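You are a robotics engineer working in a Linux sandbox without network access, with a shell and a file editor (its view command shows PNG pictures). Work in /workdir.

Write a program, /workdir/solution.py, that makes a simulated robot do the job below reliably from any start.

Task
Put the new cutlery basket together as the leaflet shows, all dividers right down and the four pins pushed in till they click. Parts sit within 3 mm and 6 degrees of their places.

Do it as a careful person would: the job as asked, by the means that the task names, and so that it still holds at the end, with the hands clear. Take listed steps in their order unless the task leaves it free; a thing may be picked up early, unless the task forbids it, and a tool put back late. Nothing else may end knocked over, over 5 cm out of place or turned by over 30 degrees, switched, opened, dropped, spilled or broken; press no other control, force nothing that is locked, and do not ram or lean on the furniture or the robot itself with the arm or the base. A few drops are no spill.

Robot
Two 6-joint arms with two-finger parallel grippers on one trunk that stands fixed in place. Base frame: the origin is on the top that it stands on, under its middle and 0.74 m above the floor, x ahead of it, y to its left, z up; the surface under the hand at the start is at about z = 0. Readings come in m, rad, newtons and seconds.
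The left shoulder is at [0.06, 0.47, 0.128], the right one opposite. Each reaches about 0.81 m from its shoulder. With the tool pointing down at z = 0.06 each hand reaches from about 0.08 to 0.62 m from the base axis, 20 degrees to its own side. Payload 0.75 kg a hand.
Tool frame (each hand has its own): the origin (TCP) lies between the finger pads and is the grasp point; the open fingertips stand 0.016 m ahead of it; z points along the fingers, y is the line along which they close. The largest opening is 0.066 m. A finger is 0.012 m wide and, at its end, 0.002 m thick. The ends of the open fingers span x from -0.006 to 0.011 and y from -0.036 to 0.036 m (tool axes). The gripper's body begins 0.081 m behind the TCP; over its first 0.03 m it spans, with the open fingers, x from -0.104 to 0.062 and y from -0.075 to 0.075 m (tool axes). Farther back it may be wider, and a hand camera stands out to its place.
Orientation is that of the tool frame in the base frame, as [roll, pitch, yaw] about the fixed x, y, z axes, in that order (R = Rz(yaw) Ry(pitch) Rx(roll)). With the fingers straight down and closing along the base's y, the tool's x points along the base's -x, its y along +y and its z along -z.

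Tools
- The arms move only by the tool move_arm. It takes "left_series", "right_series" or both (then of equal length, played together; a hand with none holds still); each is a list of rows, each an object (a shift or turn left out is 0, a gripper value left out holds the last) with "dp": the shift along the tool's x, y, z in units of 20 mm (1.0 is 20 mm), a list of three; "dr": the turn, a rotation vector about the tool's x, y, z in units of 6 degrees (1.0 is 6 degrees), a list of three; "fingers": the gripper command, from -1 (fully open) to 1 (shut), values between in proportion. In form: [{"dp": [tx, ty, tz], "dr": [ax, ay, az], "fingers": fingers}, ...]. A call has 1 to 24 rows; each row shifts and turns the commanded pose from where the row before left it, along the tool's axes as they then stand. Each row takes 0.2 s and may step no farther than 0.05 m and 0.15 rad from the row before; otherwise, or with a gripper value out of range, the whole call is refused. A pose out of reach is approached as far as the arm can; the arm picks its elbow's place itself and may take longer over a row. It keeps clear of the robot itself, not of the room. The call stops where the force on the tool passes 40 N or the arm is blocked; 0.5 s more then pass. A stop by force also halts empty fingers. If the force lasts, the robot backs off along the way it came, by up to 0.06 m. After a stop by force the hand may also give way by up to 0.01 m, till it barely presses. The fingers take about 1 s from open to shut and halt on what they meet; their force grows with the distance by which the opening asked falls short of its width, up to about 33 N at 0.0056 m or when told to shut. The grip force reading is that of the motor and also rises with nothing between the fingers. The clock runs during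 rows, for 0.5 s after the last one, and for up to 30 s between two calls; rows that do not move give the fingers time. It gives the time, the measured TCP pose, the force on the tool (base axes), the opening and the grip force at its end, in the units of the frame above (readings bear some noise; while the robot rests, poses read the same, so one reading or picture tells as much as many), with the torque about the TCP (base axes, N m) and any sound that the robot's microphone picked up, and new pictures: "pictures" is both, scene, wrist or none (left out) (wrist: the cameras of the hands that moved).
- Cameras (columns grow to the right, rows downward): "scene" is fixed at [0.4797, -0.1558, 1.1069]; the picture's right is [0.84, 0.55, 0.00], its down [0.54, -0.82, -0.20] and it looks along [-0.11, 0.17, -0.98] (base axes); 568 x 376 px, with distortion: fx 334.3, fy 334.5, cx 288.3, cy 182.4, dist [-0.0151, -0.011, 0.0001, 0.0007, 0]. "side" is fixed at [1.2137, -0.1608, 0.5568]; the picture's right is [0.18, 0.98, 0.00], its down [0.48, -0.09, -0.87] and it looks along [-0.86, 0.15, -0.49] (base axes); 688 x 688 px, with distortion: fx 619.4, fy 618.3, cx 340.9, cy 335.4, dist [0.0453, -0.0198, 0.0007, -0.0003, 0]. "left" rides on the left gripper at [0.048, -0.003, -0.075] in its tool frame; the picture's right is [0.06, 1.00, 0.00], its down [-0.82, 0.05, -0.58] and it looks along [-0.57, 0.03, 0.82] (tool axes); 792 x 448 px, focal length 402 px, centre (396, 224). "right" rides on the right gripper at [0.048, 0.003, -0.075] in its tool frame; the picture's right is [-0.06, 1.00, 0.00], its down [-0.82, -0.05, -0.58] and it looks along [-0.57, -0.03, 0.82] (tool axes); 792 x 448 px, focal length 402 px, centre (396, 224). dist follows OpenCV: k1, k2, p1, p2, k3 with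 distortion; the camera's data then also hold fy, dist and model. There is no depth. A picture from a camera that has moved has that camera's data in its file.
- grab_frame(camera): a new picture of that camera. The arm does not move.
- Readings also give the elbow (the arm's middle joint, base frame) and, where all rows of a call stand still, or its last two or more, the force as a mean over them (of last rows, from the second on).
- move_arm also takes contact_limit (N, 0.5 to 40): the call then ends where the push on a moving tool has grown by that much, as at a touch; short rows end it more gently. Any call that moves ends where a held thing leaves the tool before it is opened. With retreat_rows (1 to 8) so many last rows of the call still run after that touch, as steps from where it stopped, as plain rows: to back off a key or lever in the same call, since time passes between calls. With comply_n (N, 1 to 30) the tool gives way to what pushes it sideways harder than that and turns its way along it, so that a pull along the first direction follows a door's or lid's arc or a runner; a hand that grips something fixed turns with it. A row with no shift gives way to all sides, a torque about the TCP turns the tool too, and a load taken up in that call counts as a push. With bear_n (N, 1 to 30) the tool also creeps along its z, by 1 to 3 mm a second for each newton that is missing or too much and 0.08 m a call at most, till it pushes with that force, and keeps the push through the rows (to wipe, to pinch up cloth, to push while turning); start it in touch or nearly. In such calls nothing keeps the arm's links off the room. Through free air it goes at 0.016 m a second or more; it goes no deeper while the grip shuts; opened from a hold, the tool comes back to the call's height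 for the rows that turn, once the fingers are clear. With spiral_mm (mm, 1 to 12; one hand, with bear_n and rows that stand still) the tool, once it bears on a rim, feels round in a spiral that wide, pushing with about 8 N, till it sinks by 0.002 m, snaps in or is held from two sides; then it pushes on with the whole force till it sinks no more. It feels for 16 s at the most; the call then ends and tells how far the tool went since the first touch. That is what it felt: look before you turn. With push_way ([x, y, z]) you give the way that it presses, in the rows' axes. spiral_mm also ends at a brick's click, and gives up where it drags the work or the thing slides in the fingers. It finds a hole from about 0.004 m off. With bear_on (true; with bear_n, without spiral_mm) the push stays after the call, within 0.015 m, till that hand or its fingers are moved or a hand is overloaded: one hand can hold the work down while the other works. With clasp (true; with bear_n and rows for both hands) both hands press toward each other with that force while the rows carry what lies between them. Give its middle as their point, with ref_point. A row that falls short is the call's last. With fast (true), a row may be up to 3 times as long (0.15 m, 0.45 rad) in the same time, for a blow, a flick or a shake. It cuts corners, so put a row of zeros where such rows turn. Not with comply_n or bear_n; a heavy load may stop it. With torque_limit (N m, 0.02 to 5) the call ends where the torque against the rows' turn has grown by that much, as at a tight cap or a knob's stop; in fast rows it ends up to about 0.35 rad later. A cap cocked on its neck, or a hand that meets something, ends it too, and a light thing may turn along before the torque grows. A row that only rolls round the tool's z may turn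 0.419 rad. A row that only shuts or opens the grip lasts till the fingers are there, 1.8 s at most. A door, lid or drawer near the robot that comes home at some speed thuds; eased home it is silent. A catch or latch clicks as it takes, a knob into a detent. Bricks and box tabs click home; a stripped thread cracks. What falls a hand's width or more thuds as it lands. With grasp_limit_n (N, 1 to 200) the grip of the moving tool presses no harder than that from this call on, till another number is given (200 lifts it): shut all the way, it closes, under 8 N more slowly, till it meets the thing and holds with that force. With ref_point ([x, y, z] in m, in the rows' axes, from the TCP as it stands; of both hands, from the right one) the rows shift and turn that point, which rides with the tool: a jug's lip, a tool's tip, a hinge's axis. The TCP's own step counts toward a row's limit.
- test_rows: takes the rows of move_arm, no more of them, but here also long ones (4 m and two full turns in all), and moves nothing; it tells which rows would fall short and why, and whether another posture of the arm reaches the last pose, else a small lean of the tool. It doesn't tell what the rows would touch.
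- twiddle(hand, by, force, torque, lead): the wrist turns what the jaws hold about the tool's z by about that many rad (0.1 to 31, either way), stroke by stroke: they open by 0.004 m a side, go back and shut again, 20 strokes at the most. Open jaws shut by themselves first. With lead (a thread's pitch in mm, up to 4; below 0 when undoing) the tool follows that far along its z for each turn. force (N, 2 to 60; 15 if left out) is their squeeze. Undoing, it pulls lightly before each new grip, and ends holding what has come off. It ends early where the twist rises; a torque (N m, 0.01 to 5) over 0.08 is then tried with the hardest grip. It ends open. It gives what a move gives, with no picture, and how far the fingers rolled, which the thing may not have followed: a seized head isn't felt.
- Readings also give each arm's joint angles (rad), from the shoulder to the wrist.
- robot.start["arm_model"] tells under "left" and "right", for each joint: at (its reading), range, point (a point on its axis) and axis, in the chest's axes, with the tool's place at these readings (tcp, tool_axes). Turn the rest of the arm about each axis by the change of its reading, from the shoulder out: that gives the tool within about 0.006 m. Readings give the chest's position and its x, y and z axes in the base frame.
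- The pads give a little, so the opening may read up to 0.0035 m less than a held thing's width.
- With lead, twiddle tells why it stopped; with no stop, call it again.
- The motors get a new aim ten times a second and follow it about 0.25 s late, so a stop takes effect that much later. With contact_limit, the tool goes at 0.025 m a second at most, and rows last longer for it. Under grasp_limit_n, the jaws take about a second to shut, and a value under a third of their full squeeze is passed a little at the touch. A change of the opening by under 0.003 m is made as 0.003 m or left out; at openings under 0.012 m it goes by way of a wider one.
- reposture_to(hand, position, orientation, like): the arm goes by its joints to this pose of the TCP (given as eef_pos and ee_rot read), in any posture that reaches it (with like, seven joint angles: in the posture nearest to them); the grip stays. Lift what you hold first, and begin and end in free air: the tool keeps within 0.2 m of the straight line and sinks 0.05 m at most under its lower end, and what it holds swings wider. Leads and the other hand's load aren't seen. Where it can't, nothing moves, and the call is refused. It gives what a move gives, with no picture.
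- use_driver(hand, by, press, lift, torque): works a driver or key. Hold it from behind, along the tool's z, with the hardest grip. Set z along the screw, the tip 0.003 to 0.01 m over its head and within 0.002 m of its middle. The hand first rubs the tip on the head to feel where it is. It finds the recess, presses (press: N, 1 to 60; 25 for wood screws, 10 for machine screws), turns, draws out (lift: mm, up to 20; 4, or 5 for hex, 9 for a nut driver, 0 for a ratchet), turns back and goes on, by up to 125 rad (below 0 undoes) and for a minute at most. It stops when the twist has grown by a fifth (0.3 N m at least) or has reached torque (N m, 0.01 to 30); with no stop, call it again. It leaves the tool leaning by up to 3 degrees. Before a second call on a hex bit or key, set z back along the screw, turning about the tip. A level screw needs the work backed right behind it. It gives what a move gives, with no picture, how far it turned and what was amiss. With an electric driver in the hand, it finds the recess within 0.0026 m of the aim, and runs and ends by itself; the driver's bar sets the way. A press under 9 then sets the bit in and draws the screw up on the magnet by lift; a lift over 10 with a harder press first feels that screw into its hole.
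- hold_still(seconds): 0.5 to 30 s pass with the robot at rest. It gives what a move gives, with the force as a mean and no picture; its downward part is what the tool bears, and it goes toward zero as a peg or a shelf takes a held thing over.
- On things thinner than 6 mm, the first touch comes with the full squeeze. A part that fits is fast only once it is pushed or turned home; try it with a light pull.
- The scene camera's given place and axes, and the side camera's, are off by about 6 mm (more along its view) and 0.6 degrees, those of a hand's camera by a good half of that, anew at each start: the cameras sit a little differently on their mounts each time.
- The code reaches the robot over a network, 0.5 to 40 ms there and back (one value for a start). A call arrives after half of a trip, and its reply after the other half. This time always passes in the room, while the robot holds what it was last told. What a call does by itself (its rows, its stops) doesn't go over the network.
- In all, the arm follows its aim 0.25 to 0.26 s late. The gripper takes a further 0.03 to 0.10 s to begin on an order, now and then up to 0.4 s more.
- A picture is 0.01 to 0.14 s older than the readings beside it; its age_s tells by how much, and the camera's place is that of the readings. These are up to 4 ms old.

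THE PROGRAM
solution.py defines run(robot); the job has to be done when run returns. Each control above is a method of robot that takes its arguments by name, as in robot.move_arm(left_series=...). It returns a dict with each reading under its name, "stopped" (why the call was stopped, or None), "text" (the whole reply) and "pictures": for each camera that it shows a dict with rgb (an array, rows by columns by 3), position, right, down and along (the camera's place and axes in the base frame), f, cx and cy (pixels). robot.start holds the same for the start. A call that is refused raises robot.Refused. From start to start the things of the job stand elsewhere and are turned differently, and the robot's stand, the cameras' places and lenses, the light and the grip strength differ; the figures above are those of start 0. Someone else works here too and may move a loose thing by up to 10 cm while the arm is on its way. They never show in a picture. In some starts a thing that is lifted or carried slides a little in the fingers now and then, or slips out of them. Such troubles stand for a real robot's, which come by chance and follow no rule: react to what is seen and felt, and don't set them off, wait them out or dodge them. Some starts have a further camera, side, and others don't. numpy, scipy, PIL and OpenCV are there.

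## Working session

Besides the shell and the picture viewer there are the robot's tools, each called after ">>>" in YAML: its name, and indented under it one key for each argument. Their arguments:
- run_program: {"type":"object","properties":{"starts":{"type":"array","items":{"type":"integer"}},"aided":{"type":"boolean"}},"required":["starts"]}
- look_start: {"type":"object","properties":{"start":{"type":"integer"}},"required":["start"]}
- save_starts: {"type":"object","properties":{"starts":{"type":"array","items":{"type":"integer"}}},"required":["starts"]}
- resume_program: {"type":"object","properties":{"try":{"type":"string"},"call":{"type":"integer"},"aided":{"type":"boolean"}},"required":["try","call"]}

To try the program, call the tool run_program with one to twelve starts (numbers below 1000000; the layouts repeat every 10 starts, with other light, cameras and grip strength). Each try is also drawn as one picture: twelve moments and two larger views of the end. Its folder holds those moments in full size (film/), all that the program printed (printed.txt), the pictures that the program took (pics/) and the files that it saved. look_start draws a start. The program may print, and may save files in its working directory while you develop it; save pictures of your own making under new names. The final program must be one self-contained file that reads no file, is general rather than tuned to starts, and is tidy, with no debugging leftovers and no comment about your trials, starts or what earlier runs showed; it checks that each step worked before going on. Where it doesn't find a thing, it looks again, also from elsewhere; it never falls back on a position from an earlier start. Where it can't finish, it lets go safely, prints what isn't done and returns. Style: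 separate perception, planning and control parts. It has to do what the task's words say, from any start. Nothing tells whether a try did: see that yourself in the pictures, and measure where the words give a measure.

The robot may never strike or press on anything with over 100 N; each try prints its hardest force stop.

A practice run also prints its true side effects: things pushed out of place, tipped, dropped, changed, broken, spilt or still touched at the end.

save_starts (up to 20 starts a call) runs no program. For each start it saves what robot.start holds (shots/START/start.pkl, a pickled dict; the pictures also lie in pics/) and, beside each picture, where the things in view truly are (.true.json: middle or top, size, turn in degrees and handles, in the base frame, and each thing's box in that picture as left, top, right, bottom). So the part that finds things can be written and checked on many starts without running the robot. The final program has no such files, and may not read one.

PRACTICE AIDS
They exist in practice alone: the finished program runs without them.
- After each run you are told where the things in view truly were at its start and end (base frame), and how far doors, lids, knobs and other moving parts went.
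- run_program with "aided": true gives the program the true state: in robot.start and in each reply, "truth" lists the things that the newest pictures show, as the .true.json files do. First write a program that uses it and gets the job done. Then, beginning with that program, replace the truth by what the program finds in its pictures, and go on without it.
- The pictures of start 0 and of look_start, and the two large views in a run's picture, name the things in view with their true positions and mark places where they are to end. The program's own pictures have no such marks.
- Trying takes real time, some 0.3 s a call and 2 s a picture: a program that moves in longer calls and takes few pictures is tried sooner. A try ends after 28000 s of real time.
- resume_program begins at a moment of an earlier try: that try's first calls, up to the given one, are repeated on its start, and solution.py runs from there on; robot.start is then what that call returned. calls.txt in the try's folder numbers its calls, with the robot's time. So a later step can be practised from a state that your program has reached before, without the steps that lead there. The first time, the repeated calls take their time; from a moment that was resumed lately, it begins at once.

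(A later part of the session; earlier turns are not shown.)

```bash
cd /workdir && cat dev/src/50_job.py
```

```text
class Insertion:
    """Brings the part in a hand to its seat, lowers it in and lets go, while the other hand's camera looks on."""
    HOVER, ATTEMPTS = 6, 6
    CARRIED, MOVED, TOUCHED = spread((2, 0.3, 2), (1, 3, 0.5)), spread((0.3, 0.1, 0.3), (0.1, 0.3, 0.1)), \
        spread((1, 0.3, 1), (1, 2, 0.5))  # how far the part may have shifted in the fingers

    def __init__(self, job, part, seat):
        self.belief, self.planner, self.crew, self.scout = job.belief, job.planner, job.crew, job.scout
        self.hand, self.part, self.arm = part.parent, part, job.crew.arms[part.parent]
        self.handling, self.seat, self.observer = HANDLING[part.shape.name], seat, None
        self.first = self.belief.relative(self.hand, part)[0]  # DEV

    def place(self, height):
        """The pose of the part at a height above its seat."""
        return self.belief.pose(self.planner.basket) @ raised(self.seat, height)

    def tool(self, height):
        return self.place(height) @ self.belief.relative(self.hand, self.part)[0]

    def posture(self, height, aside=np.zeros(3)):
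        q = self.arm.link.inverse(pose(aside) @ self.tool(height))
        if q is None:
            raise Trouble(f"the {self.hand} arm does not reach far enough")
        return q

    def has_room(self):
        room = self.planner.room(self.hand, leave_out=[self.part])
        return room.effort([self.tool(self.handling.short), self.tool(self.handling.entry + self.HOVER)]) < np.inf

    def height(self):
        return self.planner.height(self.part, self.seat)

    def nod(self, height):
        """The turn of the shoulder alone that lowers every corner of the part by at least a height."""
        q = self.posture(self.handling.entry)
        corners = self.belief.corners(self.part, self.place(self.handling.entry))
        return np.eye(6)[1] * height / min(abs(self.arm.link.jacobian(q, point)[2, 1]) for point in corners)

    def observe(self, across):
        """Sets the other hand's camera to see the part's entry, and a level direction from the side."""
        corners = self.belief.corners(self.part, self.place(self.handling.entry + self.HOVER))
        self.observer = self.crew.watch([OTHER[self.hand]], corners, [self.posture(self.handling.short)], across=across,
                                        elevation=40, distance=200 if self.part.shape.is_round else 280)

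    def line_of_sight(self, hand):
        return self.belief.pose(self.part)[:3, 3] - self.belief.eye(hand)

    def look(self, slip):
        """Measures where the part is in the fingers and over the basket."""
        if self.arm.is_empty():
            raise Trouble(f"a {self.part.shape.name} has slipped out of the fingers")
        self.belief.loosen(self.part, slip)
        self.belief.square(self.part)
        is_seen = self.scout.see(self.part, (self.observer, self.hand), self.scout.leeway(self.part))
        if not is_seen or (self.part.shape in DIVIDERS and self.scout.basket_shares.get(self.observer, 0) <= Tracker.SEEN):
            self.observe(self.line_of_sight(self.observer or self.hand))
            if not self.scout.see(self.part, (self.observer, self.hand), 1.5 * self.scout.leeway(self.part), in_doubt=True):
                raise Trouble(f"the {self.part.shape.name} in the fingers is not to be seen")
        if not self.planner.basket.is_checked:
            raise Trouble("the basket is not where it was")
        note("   off", log(inv(self.seat) @ self.belief.relative(self.part, self.planner.basket)[0]) / spread(1, 1), round(self.doubt(), 1), "hold", log(inv(self.first) @ self.belief.relative(self.hand, self.part)[0]) / spread(1, 1))  # DEV

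    def doubt(self):
        """How unsure it is where the part's underside is, sideways and in slacks."""
        at_foot = adjoint(inv(self.handling.foot))[:2] / self.handling.slack[:2, None]
        return np.sqrt(np.linalg.eigvalsh(at_foot @ self.belief.doubt(self.part, self.planner.basket) @ at_foot.T)[-1])

    def align(self, aside):
        """Sets the part just above its entry, so that a nod of the shoulder takes it in."""
        slack, may_move = self.handling.slack, True
        for number in range(6):
            hover = self.arm.link.forward(self.posture(self.handling.entry - 1, aside) - self.nod(self.HOVER + 1))[0]
            focus = self.belief.relative(self.part, self.hand)[0] @ self.handling.foot
            error = np.linalg.norm(self.arm.error(hover, focus, slack))
            if number and may_move and self.doubt() > 0.8:
                may_move = False
                self.observe(self.line_of_sight(self.observer or self.hand))
            elif number and error < 1.2:
                return
            else:
                if error > 4:
                    self.arm.slide(hover)
                if self.arm.settle(hover, focus, slack) < 1.5 and number and error < 2.5:
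                    return
            self.look(self.MOVED)

    def enter(self):
        """Nods the part in and tells whether it has gone in."""
        self.arm.follow([self.belief.angles(self.hand) + self.nod(self.height() - self.handling.entry + 7)], free=False)
        note("   entered", round(self.height() - self.handling.entry, 1))  # DEV
        self.scout.allow_for_touch()
        self.look(self.TOUCHED)
        return self.planner.excess(self.part, self.seat)[0] < self.handling.entry - 2

    def lower(self):
        """Slides the part down until it is deep enough or goes no farther; tells whether it may be let go."""
        with contextlib.suppress(Trouble):
            while (before := self.height()) > self.handling.short + 0.5:
                step = min(12, before - self.handling.short + 3)
                self.arm.slide(self.tool(before - step), free=False)
                note("   lowered", round(self.height(), 1), LAST[self.hand + "_force"])  # DEV
                if before - self.height() < 0.3 * step:
                    break
        return self.height() < (self.handling.entry - 4 if self.handling.short else 12)

    def release(self):
        part, basket, fall = self.part, self.planner.basket, min(self.height(), 10)
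        self.belief.attach(part, basket)
        part.is_checked = False
        self.belief.loosen(part, spread((1, 1, 2 + abs(fall)), 1 + part.shape.is_round))
        self.scout.allow_for_touch()
        self.arm.let_go(part.grip.width + 14)
        self.scout.see(part, (self.observer, self.hand), spread((5, 5, 10 + abs(self.height())), 5))
        note("  seated", log(inv(self.seat) @ self.belief.relative(part, basket)[0]) / spread(1, 1))  # DEV

    def run(self):
        entry = self.handling.entry
        self.crew.go(self.hand, self.tool(entry + 25), self.tool(self.handling.short))
        self.observe(self.line_of_sight(self.hand) if self.part.shape.is_round else self.place(0)[:3, 0])
        self.look(self.CARRIED)
        for attempt in range(self.ATTEMPTS):
            if self.belief.has_shifted(self.part) and not self.has_room():
                raise Trouble(f"a {self.part.shape.name} has shifted too far in the fingers")
            self.align(rot(2.4 * attempt * Z) @ X * (attempt > 1) * 0.4 * attempt)
            if self.enter() and self.lower():
                return self.release()
            self.scout.allow_for_touch(is_pull=self.height() < entry - 3)
            self.arm.rise(entry + self.HOVER + 4 - self.height())
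            self.observe(self.line_of_sight(self.observer or self.hand))
            self.look(self.TOUCHED)
        raise Trouble(f"a {self.part.shape.name} does not go in")


class Job:
    """Picks, seats, presses and checks the parts in the leaflet's order."""
    GRIP_SLACK = spread((2.0, 1.3, 2.0), (1.5, 2.5, 1.2))
    RIGHT_DOWN, TOLERANCE, FREE_OF_CLIPS = 1.5, 3, 80
    MOST_FORCE, PRESSES, PIN_PRESSES, MOST_NUDGES, MOST_TROUBLES = 31, 3, 6, 4, 10

    def __init__(self, robot):
        self.belief = Belief(robot.start)
        self.planner = Planner(self.belief)
        self.crew = Crew(robot, self.belief, self.planner)
        self.scout = Scout(robot, self.belief, self.planner, self.crew)
        self.origin, self.goal, self.nudges = None, None, 0

    def reach(self, part, hand, grip):
        """Brings the open fingers round a part; tells whether it was near enough to its place for that."""
        arm, lift = self.crew.arms[hand], self.planner.lift(part)

        def tool(back=0):
            return self.belief.pose(part) @ grip.tool @ pose(-back * Z)

        planned = tool(APPROACH)
        self.crew.go(hand, planned, tool(), raised(tool(), lift))
        arm.fingers(Arm.FULL_OPENING)
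        is_seated = part.parent is self.planner.basket and not part.is_astray
        if not self.scout.see(part, [hand], None if is_seated else self.scout.leeway(part)):
            self.scout.confirm(part)
            self.crew.go(hand, planned, tool(), raised(tool(), lift))
        if np.linalg.norm(tool(APPROACH)[:3, 3] - planned[:3, 3]) > 20:
            return False
        arm.fingers(grip.opening)
        if np.linalg.norm(arm.error(tool(APPROACH), np.eye(4), self.GRIP_SLACK)) > 5:
            arm.slide(tool(APPROACH))
        for back in (20, 0) if part.is_astray or part.parent in HANDS else (0,):
            arm.slide(tool(back))
            arm.settle(tool(back), np.eye(4), self.GRIP_SLACK, 4)
            self.scout.see(part, [hand])
            arm.settle(tool(back), np.eye(4), self.GRIP_SLACK, 5)
        if grip.by_edges:
            arm.slide(tool(-4), free=False)
        return True

    def pick(self, part, hand, grip):
        """Grips a part and lifts it free, or takes it over from the other hand."""
        arm, lift, holder = self.crew.arms[hand], self.planner.lift(part), part.parent
        self.planner.misses[hand, grip.width, grip.opening] += part.is_astray
        if not self.reach(part, hand, grip):
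            return
        arm.fingers(0)
        note("  gripped", round(self.belief.gap[hand], 1), log(inv(grip.tool) @ self.belief.relative(hand, part)[0]) / spread(1, 1))  # DEV
        if not 0.5 * grip.width < self.belief.gap[hand] < 1.15 * grip.width + 3:
            part.is_checked = False
            arm.let_go(grip.opening)
            raise Trouble(f"the fingers missed a {part.shape.name}")
        self.belief.empty_holders += self.belief.holders([part])
        self.belief.displace(part, grip.motion)
        self.origin, part.is_checked, part.grip, part.presses = self.belief.pose(part), True, grip, 0
        self.belief.attach(part, hand)
        self.belief.loosen(part, spread((0.7, 2, 0.7), (2, 1, 2)))
        self.belief.square(part)
        if holder is self.planner.basket:
            self.scout.allow_for_touch(is_pull=True)
        if holder in HANDS:
            self.crew.arms[holder].let_go(min(self.belief.gap[holder] + 22, Arm.FULL_OPENING))
            self.crew.rest(holder)
        else:
            arm.rise(lift)
            if part.may_swing:
                arm.rise(self.FREE_OF_CLIPS)

    def deliver(self, part):
        """Seats a held part. A divider that cannot go in as it is held is passed to the other hand."""
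        if part.may_swing:
            self.scout.examine(part)
        part.is_astray = False
        seat = self.planner.destination(part, self.goal)
        if seat is not None:
            Insertion(self, part, seat).run()
        elif part.shape in DIVIDERS:
            tool, grip = self.planner.handover(part)
            self.crew.go(part.parent, tool)
            self.belief.loosen(part, spread(1, 2))
            self.belief.square(part)
            self.pick(part, OTHER[part.parent], grip)
        else:
            raise Cramped(f"a {part.shape.name} cannot be seated as it is held")

    def press(self, part, seat):
        """Pushes a part's highest spot down with the shut fingertips. Later presses also lean it to one side."""
        handling, basket = HANDLING[part.shape.name], self.planner.basket
        spot = max(handling.spots, key=lambda point: carry(self.belief.pose(part), point)[2])
        seat = min((seat @ turn for turn in handling.turns),
                   key=lambda turned: np.linalg.norm(turned - self.belief.relative(part, basket)[0]))
        planned, start = carry(self.belief.pose(basket) @ seat, spot), self.planner.excess(part, seat)[0]
        sideways = rot(2.4 * part.presses * Z) @ X * 3 * (part.presses > 1)
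        part.presses += 1
        hand, tool = self.planner.pressing(part, planned, start)
        arm, tip = self.crew.arms[hand], pose(carry(inv(tool), planned))
        note("  press", hand, "tilt", round(np.arccos(-tool[2, 2]) / DEG))  # DEV
        self.crew.go(hand, raised(tool, start + APPROACH), tool)
        self.scout.see(part, [hand])
        arm.fingers(0)
        home = carry(self.belief.pose(basket) @ seat, spot)
        way = carry(self.belief.pose(part), spot) - home

        def line(height):
            """From the spot's home to where it passes a height; a leaning pin comes upright on the way."""
            return np.r_[way[:2] * ramp(height, 10, max(way[2], 11)), height]

        def aim(shift):
            return pose(home + shift - planned) @ tool

        arm.slide(aim(line(way[2] + 4)))
        arm.settle(aim(line(way[2] + 4)), tip, spread((1.2, 1.2, 3), 4))
        force, clicks, now, trim = 2, arm.clicks, line(way[2] + 4), np.zeros(3)
        with contextlib.suppress(Trouble):
            while arm.clicks == clicks and (handling.short or now[2] > 0.3):
                before, goal = now[2], max(now[2] - 8, -1)
                if force + before - goal > self.MOST_FORCE:
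                    break
                arm.push(aim(line(goal) + trim), sideways - force * Z)
                now = (self.belief.pose(hand) @ tip)[:3, 3] - home
                note("   push", round(force), now, LAST[hand + "_force"])  # DEV
                drift = now - line(now[2])
                trim -= 0.7 * (drift - np.clip(drift, -1.5, 1.5))
                force += np.clip(0.6 * (now[2] - goal), 0, 3) + 1.5 * (before - now[2] < 1)
                if now[2] < -5:
                    break
        part.has_clicked |= arm.clicks > clicks
        if part.shape.is_round:
            self.belief.reset(part, basket, raised(seat, np.clip(now[2], 0, way[2])), spread((1, 1, 2), 1))
        else:
            self.belief.loosen(part, spread((1, 1, start), (1, 3, 0.5)))
        self.scout.allow_for_touch()
        part.is_checked = False
        arm.rise(APPROACH)
        arm.fingers(Arm.FULL_OPENING)
        self.scout.see(part, [hand], spread((3, 3, 6 + start / 2), 3))
        part.is_checked |= part.has_clicked
        note("  pressed", way, np.array(self.planner.excess(part, seat)))  # DEV

    def nudge(self):
        """Pushes the basket's raised side inward with the shut fingertips, so that it drops off the stops."""
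        basket, frame = self.planner.basket, self.belief.pose(self.planner.basket)
        self.nudges += 1
        axis = np.abs(frame[2, :2]).argmax()
        outward = np.sign(frame[2, axis]) * frame[:3, axis]
        hand, tool = self.planner.pressing(basket, carry(frame, (WALL_TOP - 12) * Z) + (CORNERS[0, axis] + 20) * outward, 0)
        arm, pushed = self.crew.arms[hand], pose(-25 * outward) @ tool
        note("  nudge", hand, where(frame), frame[2, :2] / DEG, where(tool), "tilt", round(np.arccos(-tool[2, 2]) / DEG))  # DEV
        self.crew.go(hand, raised(tool, APPROACH), tool)
        arm.fingers(0)
        arm.slide(tool)
        arm.settle(tool, np.eye(4), self.GRIP_SLACK, 3)
        self.belief.loosen(basket, 2 * Scout.LIFTED)
        basket.is_checked = False
        arm.slide(pushed, free=False)
        arm.slide(tool, free=False)
        arm.rise(APPROACH)
        arm.fingers(Arm.FULL_OPENING)

    def is_home(self, part, seat, tolerance):
        """Whether a part is right down in its seat and, if it is one that clicks, has clicked."""
        if HANDLING[part.shape.name].short:
            return part.has_clicked and self.planner.height(part, seat) < 2 * self.TOLERANCE
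        return self.planner.excess(part, seat)[0] < tolerance

    def advance(self, handling):
        """Does the next thing that a step of the leaflet needs; tells whether there was any."""
        basket, parts = self.planner.basket, self.belief.of_shape(handling.shape)
        if basket is None or not (basket.is_checked or self.scout.inspect(basket)):
            self.scout.survey()
            return True
        for part in parts:
            if part.parent in HANDS:
                self.deliver(part)
                return True
        if self.planner.is_tilted() and self.nudges < self.MOST_NUDGES:
            self.nudge()
            return True
        for part in parts:
            if not part.is_checked:
                self.scout.confirm(part)
        occupants = [self.planner.occupant(handling, seat) for seat in handling.seats]
        for part, seat in zip(occupants, handling.seats):
            if part and not self.is_home(part, seat, self.TOLERANCE if part.presses else self.RIGHT_DOWN):
                if part.presses < (self.PIN_PRESSES if handling.short else self.PRESSES):
                    self.press(part, seat)
                    return True
                if not handling.short:
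                    self.fetch([part], [seat])
                    return True
        if all(occupants):
            return False
        if len(parts) < len(handling.seats):
            self.scout.find()
            if len(self.belief.of_shape(handling.shape)) > len(parts):
                return True
        loose = [part for part in self.belief.of_shape(handling.shape) if part not in occupants]
        if not loose:
            raise Trouble(f"a {handling.shape.name} was not found")
        self.fetch(loose, self.planner.free_seats(handling))
        return True

    def fetch(self, parts, seats):
        """Picks up one of some parts for one of some seats."""
        try:
            part, hand, grip, self.goal = self.planner.next_transfer(parts, seats)
        except Cramped:
            for part in parts:
                part.is_checked = False
            raise
        note(part.shape.name, hand, where(self.belief.pose(part)), "->", self.goal[:2, 3], "tilt", round(np.arccos(-(self.belief.pose(part) @ grip.tool)[2, 2]) / DEG), part.is_astray and (round(grip.width), round(grip.opening), log(grip.hold) / spread(1, 1)))  # DEV
        self.pick(part, hand, grip)

    def recover(self):
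        """Raises both hands clear of the work, and forgets a part that they have lost."""
        for hand, arm in self.crew.arms.items():
            with contextlib.suppress(Trouble):
                if self.belief.pose(hand)[2, 3] < 220 and not self.belief.held(OTHER[hand]):
                    arm.rise(30)
            if (part := self.belief.held(hand)) and arm.is_empty():
                self.scout.lose(part)
        for hand, arm in self.crew.arms.items():
            with contextlib.suppress(Trouble):
                if not self.belief.held(hand):
                    self.crew.rest(hand)
                    arm.fingers(Arm.FULL_OPENING)

    def build(self, handling):
        """Does one step of the leaflet, trying again what goes wrong; tells whether it is done."""
        troubles = 0
        for _ in range(60):
            checkpoint(self, handling)  # DEV
            try:
                if not self.advance(handling):
                    return True
            except (Trouble, ValueError, cv2.error) as trouble:
                print(f"Trouble: {trouble}.")
                note("TROUBLE", trouble, "" if isinstance(trouble, Trouble) else traceback.format_exc()[-900:])  # DEV
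                troubles += 1
                change = {Brushed: 6, Cramped: -5}.get(type(trouble), 0)
                self.planner.leaflet_margin = max(self.planner.leaflet_margin + change, 0)
                self.recover()
                if troubles == self.MOST_TROUBLES:
                    break
        return False

    def put_back(self, hand):
        """Sets a part that cannot be seated down: where it was taken from, else on what is below it."""
        part, arm = self.belief.held(hand), self.crew.arms[hand]
        with contextlib.suppress(Trouble):
            above = raised(self.origin @ self.belief.relative(hand, part)[0], HANDLING[part.shape.name].entry + 15)
            self.crew.go(hand, above)
            arm.settle(above, np.eye(4), self.GRIP_SLACK / 2)
        with contextlib.suppress(Trouble):
            start = self.belief.pose(hand)
            for depth in range(8, int(self.belief.corners(part)[:, 2].min()), 8):
                arm.slide(raised(start, -depth), free=False)
                if self.belief.pose(hand)[2, 3] > start[2, 3] - depth + 5:
                    break
        self.belief.attach(part, None)
        arm.let_go(part.grip.opening)

    def unfinished(self):
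        """How many parts of each kind are not home."""
        return {step.shape.name: sum(
            self.planner.basket is None or not (part := self.planner.occupant(step, seat))
            or not self.is_home(part, seat, self.TOLERANCE) for seat in step.seats) for step in STEPS}

    def work(self):
        for handling in STEPS:
            if not self.build(handling):
                break
        for hand in filter(self.belief.held, HANDS):
            with contextlib.suppress(Trouble):
                self.put_back(hand)
        self.recover()
        left = [f"{count} x {name}" for name, count in self.unfinished().items() if count]
        print("Not in place: " + ", ".join(left) + "." if left else "The basket is put together; all four pins clicked.")


def run(robot):
    return dev_run(robot)  # DEV
    Job(robot).work()
```

```bash
cd /workdir && cat dev/src/45_scout.py dev/src/00_head.py
```

```text
# ======================================================================================
# The job
# ======================================================================================

class Scout:
    """Takes pictures from suitable places, to find the kit and to keep the filter up to date."""
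    RANGE = 480
    VIEWPOINTS = ((280, 65), (200, 45), (240, 75), (310, 45))  # distance and elevation
    NUDGED, LIFTED = spread((1, 1, 0.1), (0.05, 0.05, 0.3)), spread((2.5, 2.5, 2), (0.8, 0.8, 1))

    def __init__(self, robot, belief, planner, crew):
        self.robot, self.belief, self.planner, self.crew = robot, belief, planner, crew
        self.tracker, self.scene_shift = Tracker(belief), np.eye(4)
        self.lost, self.last_seen, self.failures, self.basket_shares = set(), None, 0, {}

    def view(self, camera):
        view = View(self.robot.grab_frame(camera=camera)["pictures"][camera], camera if camera in HANDS else None)
        if camera == "scene":
            view.frame = self.scene_shift @ view.frame
        view.mask_arms(self.belief)
        return view

    def leeway(self, part):
        """How far a part may have moved unnoticed: in the fingers, by settling, or because someone shifted it."""
        if part.may_swing and part.parent in HANDS:
            return spread((20, 6, 20), (6, 20, 6))
        if part.is_astray or part.parent is self.planner.basket:
            return spread(12, 8)
        return spread((20, 0.5, 20), (1, 15, 1)) if part.parent else spread((45, 45, 0.5), (0.3, 0.3, 20))

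    def allow_for_touch(self, is_pull=False):
        """Allows that the basket has moved: a little between the stops round it, or onto or off them."""
        self.belief.loosen(self.planner.basket, self.LIFTED if is_pull or self.planner.is_tilted() else self.NUDGED)

    def see(self, part, hands, wider=None, in_doubt=False):
        """Updates the filter from new pictures and tells whether they show a part, if need be in a wider range.

        in_doubt: the answer where the pictures cannot tell.
        """
        basket, views = self.planner.basket, [self.view(hand) for hand in hands if hand]
        found = self.tracker.track(views, basket)
        if wider is not None and (part.is_astray or min(found[part].values(), default=0) <= Tracker.SURE):
            found[part] = self.tracker.seek(views, part, wider, found[part])
        shares = [share for other in found if basket in (other, other.parent) for share in found[other].values()]
        basket.is_checked, self.basket_shares = max(shares, default=1) > 0.35, found[basket]
        part.is_checked = Tracker.is_seen(found[part]) if found[part] else in_doubt
        seen(self, views, part, found)  # DEV
        return part.is_checked

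    def orbit(self, points, hands=HANDS):
        """Aims a camera at some points from one place after another; gives the hand each time."""
        tried = []
        for distance, elevation in self.VIEWPOINTS:
            if hand := self.crew.watch(hands, points, unlike=tried, distance=distance, elevation=elevation):
                tried.append(self.belief.eye(hand))
                yield hand

    def inspect(self, part):
        """Looks for a part from several places near where it should be; tells whether it is there."""
        hands = [hand for hand in HANDS if hand != part.parent]
        return any(self.see(part, [hand], self.leeway(part)) for hand in self.orbit(self.belief.corners(part), hands))

    def confirm(self, part):
        """Makes sure where a part is, or gives it up as lost."""
        if not self.inspect(part):
            if part.parent not in HANDS:
                self.lose(part)
            raise Trouble(f"a {part.shape.name} is not where it was")

    def examine(self, part):
        """Shows a divider that was picked up after a fall to both cameras, to learn how and which way up it is held."""
        hand, grip = part.parent, part.grip
        self.crew.go(hand, self.planner.display(hand))
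        self.belief.loosen(part, spread(3, 4))
        self.belief.square(part)
        observer = self.crew.watch([OTHER[hand]], self.belief.corners(part), across=self.belief.pose(part)[:3, 0], distance=260)
        if not self.see(part, (observer, hand), self.leeway(part)):
            self.confirm(part)
        if not self.planner.basket.is_checked:
            raise Trouble("the basket is not where it was")
        held = self.belief.relative(hand, part)[0]
        part.grip = max(grip, grip.flipped(), key=lambda option: np.sum(option.hold[:3, :3] * held[:3, :3]))
        part.is_astray = False
        note("  examined", part.grip is grip, log(inv(part.grip.hold) @ held) / spread(1, 1))  # DEV

    def lose(self, part):
        """Forgets a part, to be sought from where it was last."""
        self.lost.add(part.shape)
        self.last_seen = self.belief.pose(part)[:3, 3]
        self.belief.remove_part(part)

    def overview(self):
        """The basket's rough pose and the leaflet's, from the scene camera or else with all the others."""
        views = []
        for cameras in (["scene"], self.robot.start["pictures"]):
            views += [self.view(camera) for camera in cameras]
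            basket = find_basket(views)
            leaflet = None if basket is None else find_leaflet(views, basket)
            if leaflet is not None:
                break
        if basket is None:
            raise Trouble("the basket was not found")
        return basket, leaflet

    def lock_on(self, hand):
        """Ties a hand's camera to the basket."""
        basket = self.planner.basket
        for distance, elevation in self.VIEWPOINTS:
            floor = carry(self.belief.pose(basket), rectangle(100, 70, [FLOOR_TOP + 2], 2))
            if (self.crew.watch([hand], floor, distance=distance + 30, elevation=elevation + 5)
                    and self.tracker.lock_on(self.view(hand), basket)):
                return
        raise Trouble(f"the {hand} camera does not make out the basket")

    def survey(self):
        """Finds the basket and the leaflet."""
        for hand in HANDS:
            self.crew.rest(hand)
        rough, leaflet = self.overview()
        if leaflet is not None:
            self.belief.leaflet = leaflet
        sigma = spread((15, 15, 0.5), (0.1, 0.1, 3))
        if self.planner.basket is None:
            self.planner.basket = self.belief.add_part(BASKET, rough, sigma)
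        else:
            if abs(log(inv(rough) @ self.belief.pose(self.planner.basket))[5]) > np.pi / 2:
                rough = rough @ pose(turn=np.pi * Z)
            self.belief.reset(self.planner.basket, None, rough, sigma)
        self.planner.basket.is_checked = False
        for hand in HANDS:
            self.lock_on(hand)
            self.crew.move(hand, self.planner.rest(hand))
        shift = pose(self.belief.pose(self.planner.basket)[:3, 3] - rough[:3, 3])
        self.scene_shift = shift @ self.scene_shift
        if leaflet is not None:
            self.belief.leaflet = shift @ leaflet

    def missing(self):
        return [step.shape for step in STEPS if len(self.belief.of_shape(step.shape)) < len(step.seats)]

    def drop_seats(self, shape):
        """Where a lost part may have dropped into the basket, in the basket's frame."""
        handling = HANDLING[shape.name]
        return [raised(seat, 0.9 * handling.short) for seat in self.planner.free_seats(handling) if shape in self.lost]

    def guesses(self, shape, view, middle):
        """Rows of pose, sigma and parent for a missing part: in a seat, standing, or fallen over near a point."""
        basket = self.planner.basket
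        for seat in self.drop_seats(shape) if view.hand else []:
            yield seat, spread((1, 1, 5), 1.5), basket
        if shape is POST or shape not in self.lost:
            for frame in find_standing(shape, view, self.belief.pose(basket)[:3, 3], self.RANGE, 6):
                yield frame, spread((8, 8, 6 if shape is POST else 0.5), (0.3, 0.3, 2)), None
        if view.hand and shape is POST and shape in self.lost:
            for frame in find_lying_posts(view, middle):
                yield frame, spread(6, (10, 8, 1)), None

    def add_found(self, view, middle=None):
        """Adds the missing parts that a view shows. Distant and fallen ones remain to be checked."""
        for shape in self.missing():
            for part in self.belief.of_shape(shape):
                if part.is_checked:
                    view.hide(carry(inv(view.frame), self.belief.corners(part, margin=3 if view.hand else 12)))
            for guess in self.guesses(shape, view, middle):
                part = self.belief.add_part(shape, *guess)
                part.is_astray = not self.belief.is_upright(part)
                state, is_likely = self.belief.save(), part.parent or self.planner.has_room(part)
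                if is_likely and view.hand:
                    is_likely = (self.tracker.fit(view, part) or 0) > Tracker.SURE
                    is_likely = is_likely and (part.parent or self.planner.has_room(part))
                    part.is_checked = not part.is_astray
                if not is_likely:
                    self.belief.restore(state)
                    self.belief.remove_part(part)
                else:  # DEV
                    note(" add", shape.name, where(self.belief.pose(part)), part.is_checked, bool(part.parent))  # DEV
                if shape not in self.missing():
                    break
            view.mask_arms(self.belief)
        for shape in self.lost.intersection(self.missing()) - {POST}:
            self.trace(shape, view)

    def trace(self, shape, view):
        """Follows up a stray patch of a lost part's colour from several places, and adds the part however it lies."""
        basket, views, reach = self.planner.basket, [], 0.6 * shape.half.max()
        place = Silhouettes([view], shape, self.belief.solids()).patch(self.belief.pose(basket)[:3, 3], self.RANGE + 100)
        note(" patch", view.hand, place is not None and where(pose(place)))  # DEV
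        for hand in [] if place is None else self.orbit(place + rectangle(reach, reach, [0], 2)):
            views.append(self.view(hand))
            self.tracker.track(views[-1:], basket)
            place = Silhouettes(views[-1:], shape, self.belief.solids()).patch(place, 3 * reach + 40)
            if place is None:
                return
        if len(views) < 2:
            return
        frame = Silhouettes(views, shape, self.belief.solids()).search_anyhow(place, reach / 2 + 10, self.tracker.rng)
        part = self.belief.add_part(shape, frame, np.zeros(6))
        part.is_astray = part.is_checked = True
        if not self.tracker.seek(views, part, spread(4, 3), {}):
            self.belief.remove_part(part)
        elif self.planner.in_basket(self.belief.pose(part)[:3, 3]):
            self.belief.attach(part, basket)
        if part in self.belief.parts: note(" traced", where(self.belief.pose(part)), (inv(BF) @ self.belief.pose(part))[:3, 2] * 100)  # DEV

    def find(self):
        """Looks for the missing parts: where the scene camera suggests them, then ever farther from the last loss."""
        basket, tried = self.planner.basket, collections.defaultdict(list)
        self.add_found(self.view("scene"))
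        near = self.belief.pose(basket)[:3, 3] if self.last_seen is None else self.last_seen
        line = np.arange(-self.RANGE, self.RANGE + 1, 40)
        unseen = carry(self.belief.pose(basket), block(line, line[np.abs(line) < 280], [40]))
        unseen = np.vstack([unseen[self.planner.in_open(unseen)]]
                           + [carry(self.belief.pose(basket) @ seat, shape.half[2] * Z)
                              for shape in self.missing() for seat in self.drop_seats(shape)])
        for _ in range(30):
            part = next((part for part in self.belief.parts if not part.is_checked and part is not basket), None)
            if part is not None:
                points = self.belief.corners(part)
            elif self.missing() and len(unseen):
                unseen = unseen[np.argsort(np.linalg.norm(unseen - near, axis=1))]
                close = np.linalg.norm(unseen - unseen[0], axis=1) < 70
                points, unseen = unseen[close], unseen[~close]
            else:
                break
            distance, elevation = self.VIEWPOINTS[(len(tried[part]) + self.failures) % len(self.VIEWPOINTS)]
            hand = self.crew.watch(HANDS, points, unlike=tried[part], distance=distance, elevation=elevation)
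            if hand:
                view = self.view(hand)
                self.tracker.track([view], basket)
                seen(self, [view], part or basket, LAST["found"])  # DEV
                self.add_found(view, points.mean(0))
                local = carry(inv(view.frame), unseen)
                unseen = unseen[~view.shows(local) | (local[:, 2] > 350)]
                for other in self.belief.parts:
                    if other.is_astray and not tried[other]:
                        tried[other].append(self.belief.eye(hand))
            if part is not None and not part.is_checked:
                tried[part].append(self.belief.eye(hand or HANDS[0]))
                if len(tried[part]) == 3:
                    self.belief.remove_part(part)
        if self.missing():
            self.failures += 1
            self.lost.update(self.missing())
"""Puts the cutlery basket together: long dividers, short dividers, corner posts, rim, locking pins.

Lengths are in mm and angles in rad; poses are 4 x 4 matrices in the robot's base frame.
The file has five parts: models, perception, planning, control and the job itself.
"""
import collections
import contextlib
import functools
import itertools

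import cv2
import numpy as np
from scipy.spatial import cKDTree
from scipy.spatial.distance import cdist
from scipy.spatial.transform import Rotation

HANDS = ("left", "right")
OTHER = {"left": "right", "right": "left"}
DEG = np.pi / 180
X, Y, Z = np.eye(3)


class Trouble(Exception):
    """A step could not be done."""


class Brushed(Trouble):
    """An arm's links have touched something."""


class Cramped(Trouble):
    """No arm has room for a step."""


def rot(turn):
    return cv2.Rodrigues(np.asarray(turn, float))[0]


def pose(shift=(0, 0, 0), turn=(0, 0, 0)):
    """A pose from a shift and a rotation vector or matrix."""
    out = np.eye(4)
    out[:3, :3] = turn if np.ndim(turn) == 2 else rot(turn)
    out[:3, 3] = shift
    return out


def log(frame):
    """The shift and the rotation vector of a pose."""
    return np.r_[frame[:3, 3], Rotation.from_matrix(frame[:3, :3]).as_rotvec()]


def inv(frame):
    return pose(-frame[:3, 3] @ frame[:3, :3], frame[:3, :3].T)


def carry(frame, points):
    return np.asarray(points, float) @ frame[:3, :3].T + frame[:3, 3]


def raised(frame, height):
    return pose(height * Z) @ frame


def adjoint(frame):
    """Maps a small motion (shift, turn) in a frame's own axes to its parent's."""
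    out = np.zeros((6, 6))
    out[:3, :3] = out[3:, 3:] = frame[:3, :3]
    out[:3, 3:] = np.cross(frame[:3, 3], frame[:3, :3].T).T
    return out


def spread(shift, turn):
    """Standard deviations along (mm) and about (degrees) three axes."""
    return np.r_[np.broadcast_to(shift, 3), np.broadcast_to(turn, 3) * DEG]


def unit(vectors):
    return vectors / (np.linalg.norm(vectors, axis=-1, keepdims=True) + 1e-12)


def ramp(values, zero, one):
    return np.clip((values - zero) / (one - zero), 0, 1)


def heading(vector):
    return np.arctan2(vector[1], vector[0])


def first(row):
    return row[0]
```

```bash
cd /workdir && ls tries 2>/dev/null | tail -3; ls | head -30; d=$(find . -maxdepth 2 -name '029_start131' | head -1); echo $d; ls $d; grep -n -i -E "TROUBLE|traced|patch|short|examined|handover|gripped" $d/notes.txt | sed -n 1,70p | cut -c1-190
```

```text
dev
lay.py
mont.py
pics
runs
shots
solution.py
start0
./runs/029_start131
calls.txt
film
film.png
log.pkl
notes.txt
pics
printed.txt
solution.py
20:16 short divider [(0.26, '(-357,-21,0|-87)'), (0.24, '(-395,-25,0|-90)'), (0.22, '(309,-165,0|-3)'), (0.21, '(-317,-36,0|-90)')]
21:16  add short divider (-357,-21,37|-87) False False
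22:16  add short divider (-395,-25,37|-90) False False
23:16  add short divider (309,-165,37|-3) False False
59:30 short divider []
63:32 short divider []
67:34 short divider [(0.34, '(725,73,0|-128)'), (0.31, '(714,113,0|-99)'), (0.27, '(674,64,0|16)'), (0.25, '(718,-6,0|-81)'), (0.23, '(668,37,0|-130)'), (0.23, '(746,60,0|40)')]
71:36 short divider [(0.67, '(-327,-20,0|-88)'), (0.42, '(-304,-31,0|-92)'), (0.37, '(-351,-27,0|-92)'), (0.34, '(-374,82,0|-30)'), (0.26, '(-268,48,0|-12)'), (0.2, '(-374,124,0|-63)')]
72:36  add short divider (-305,-28,37|-89) True False
90:50   gripped 2.8 [0.8 0.2 1.7 0.8 0.4 0. ]
118:93   gripped 2.8 [-0.3 -0.6 -2.   0.1  0.5 -0.2]
146:133   gripped 2.8 [-0.4  0.2  2.6 -0.  -0.1 -0.2]
176:172   gripped 2.8 [-0.4  0.9  1.3 -0.1  0.1 -0.1]
178:173 TROUBLE the right arm was stopped: stopped in row 8 (right hand): the held thing left the tool; the commanded pose is now the measured one 
184:182  patch None False
188:184  patch right (-268,-56,40|-135)
199:193  traced (-268,-26,37|90) [  0.5  -0.2 100. ]
215:213   gripped 2.8 [-0.6  0.3 -0.8  0.5  0.4 -0.2]
223:219   examined True [ 1.  -0.1 -0.1 -0.   0.3 -0.1]
245:245 short divider right (-310,-27,37|-90) -> [66.5  0. ] tilt 10 False
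251:252   gripped 3.2 [ 0.2  0.5 -0.7 -0.   0.   0.1]
256:258    seek short divider [-0.4  0.6  0.5 -0.8 -0.9  0.8] [l93 r60] [l93] 0.00
260:266    seek short divider [-0.2  0.5  0.5 -0.7 -0.5  0.5] [l94 r58] [l95] 0.00
264:269    seek short divider [-0.3  0.6  0.6 -1.  -0.9  0.6] [l93 r67] [l93] 0.00
274:278 short divider right (-352,-27,37|-90) -> [0. 0.] tilt 15 False
280:287   gripped 3.2 [ 0.5 -0.9  0.4 -0.3 -0.2 -0.3]
284:291    seek short divider [-0.  -0.7 -0.6 -1.4 -0.1 -0. ] [l93 r58] [l93 r93] 0.00
288:302    seek short divider [-0.4  0.8  0.4 -0.6 -1.   1. ] [l94 r65] [l92] 0.00
292:305    seek short divider [-0.2  0.3  0.2 -0.2 -0.5  0.6] [l94 r65] [l95] 0.00
303:315 short divider right (-394,-27,37|-90) -> [-66.5   0. ] tilt 20 False
309:324   gripped 3.2 [-0.2 -0.7  0.3 -0.4 -0.3 -0.2]
311:325 TROUBLE the right arm was stopped: stopped in row 7 (right hand): the held thing left the tool; the commanded pose is now the measured one 
317:335  patch None False
321:337  patch right (-397,-26,40|-135)
330:346    seek short divider [-3.3  0.8  0.8 -1.1 -0.2 -0.2] [] [r85 l89] 0.14
331:346    seek short divider [ -3.2   1.2   0.5 179.   -0.3   0.3] [] [r82 l61] -0.14
332:346  traced (-394,-25,36|90) [ 7.2 -0.4 99.7]
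334:346 short divider right (-394,-25,36|90) -> [-66.5   0. ] tilt 21 (4, 40, array([-26.,   0.,  19.,   0., 170.,   0.]))
336:349    seek short divider [-6.1 12.8 -6.7 21.9  4.1  0.9] [r89] [r68] 0.00
337:349    seek short divider [  -5.6   12.9   -6.9 -157.9   -1.3    6.2] [r89] [r65] 0.00
345:357   gripped 5.2 [ 2.7 -7.6  0.6 -0.   0.1  1.1]
355:366    seek short divider [-19.3   7.2 -17.9   0.4  27.9  -1.4] [l9 r35] [l95 r18] 0.10
356:366    seek short divider [ -13.5    1.7  -28.3 -173.5    2.7   42.5] [l9 r35] [l35] 0.00
358:366   examined True [ -2.7  -7.3  -8.6   0.2 -27.7  -1.4]
359:366   handover 16.8 (-63,85,201|108) [ 76.   -0.  -19.   15.7   0.  179.3]
363:371    seek short divider [-28.8   2.1 -11.6  -1.1  -3.9   3. ] [l32] [] 0.00
367:375    seek short divider [ 33.1   1.6 -36.7   0.  -36.5   2.3] [l8] [l10] 0.00
372:378    seek short divider [ 49.6   1.1  59.7   0.  -25.9  -0.6] [l0] [] 0.00
376:381    seek short divider [ 28.5   1.3 -32.2  -0.5 -33.4   3.3] [l11] [l9] 0.00
380:383    seek short divider [ 32.    1.7 -33.9  -0.1 -35.1   1.4] [l11] [l7] 0.00
382:383 TROUBLE a short divider is not where it was 
386:387   handover 16.7 (-31,87,202|-128) [ 76.  -0. -19.   0.  10.  -0.]
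400:411   gripped 2.8 [-0.7  3.9  0.7 -0.6  0.2 -0.1]
404:417   handover 8.9 (50,94,110|-95) [-26.   0.  19.   0. 165.   0.]
408:422    seek short divider [-46.    2.4  24.8  -0.3 -17.   -1. ] [r62] [r35] 0.00
417:440   gripped 3.2 [ 7.8 -1.6 -1.6  0.2 -0.1 -1. ]
428:464    seek short divider [-0.5  0.2  0.  -0.4 -1.4  1.2] [l93 r58] [l93] 0.00
432:474    seek short divider [ 0.1 -0.6 -0.7 -1.2 -0.2 -0. ] [l93 r68] [l93 r74] 0.00
477:521   gripped 16.8 [ 0.5  1.1  0.5 -0.2 -0.8 -0.1]
506:567   gripped 16.8 [ 0.4  1.2  1.   0.5 -0.9  0.2]
542:624   gripped 16.8 [ 0.3 -1.2 -0.4  0.6 -0.  -0.1]
568:669   gripped 16.4 [-1.2  0.9 -0.4 -0.2 -1.3 -0.2]
616:765   gripped 6.4 [ 0.1 -0.4  0.9 -0.   0.2 -0.1]
643:814   gripped 16.4 [-0.7 -1.4 -0.4 -0.2 -0.1 -0.2]
731:918   gripped 16.8 [ 0.8  0.5 -0.3  0.1 -0.7  0. ]
777:983   gripped 17.6 [ 0.2 -1.7  0.3  0.9  0.3 -0.1]
830:1059   gripped 18.0 [-0.2  0.1 -0.1  0.5 -0.1 -0.3]
```

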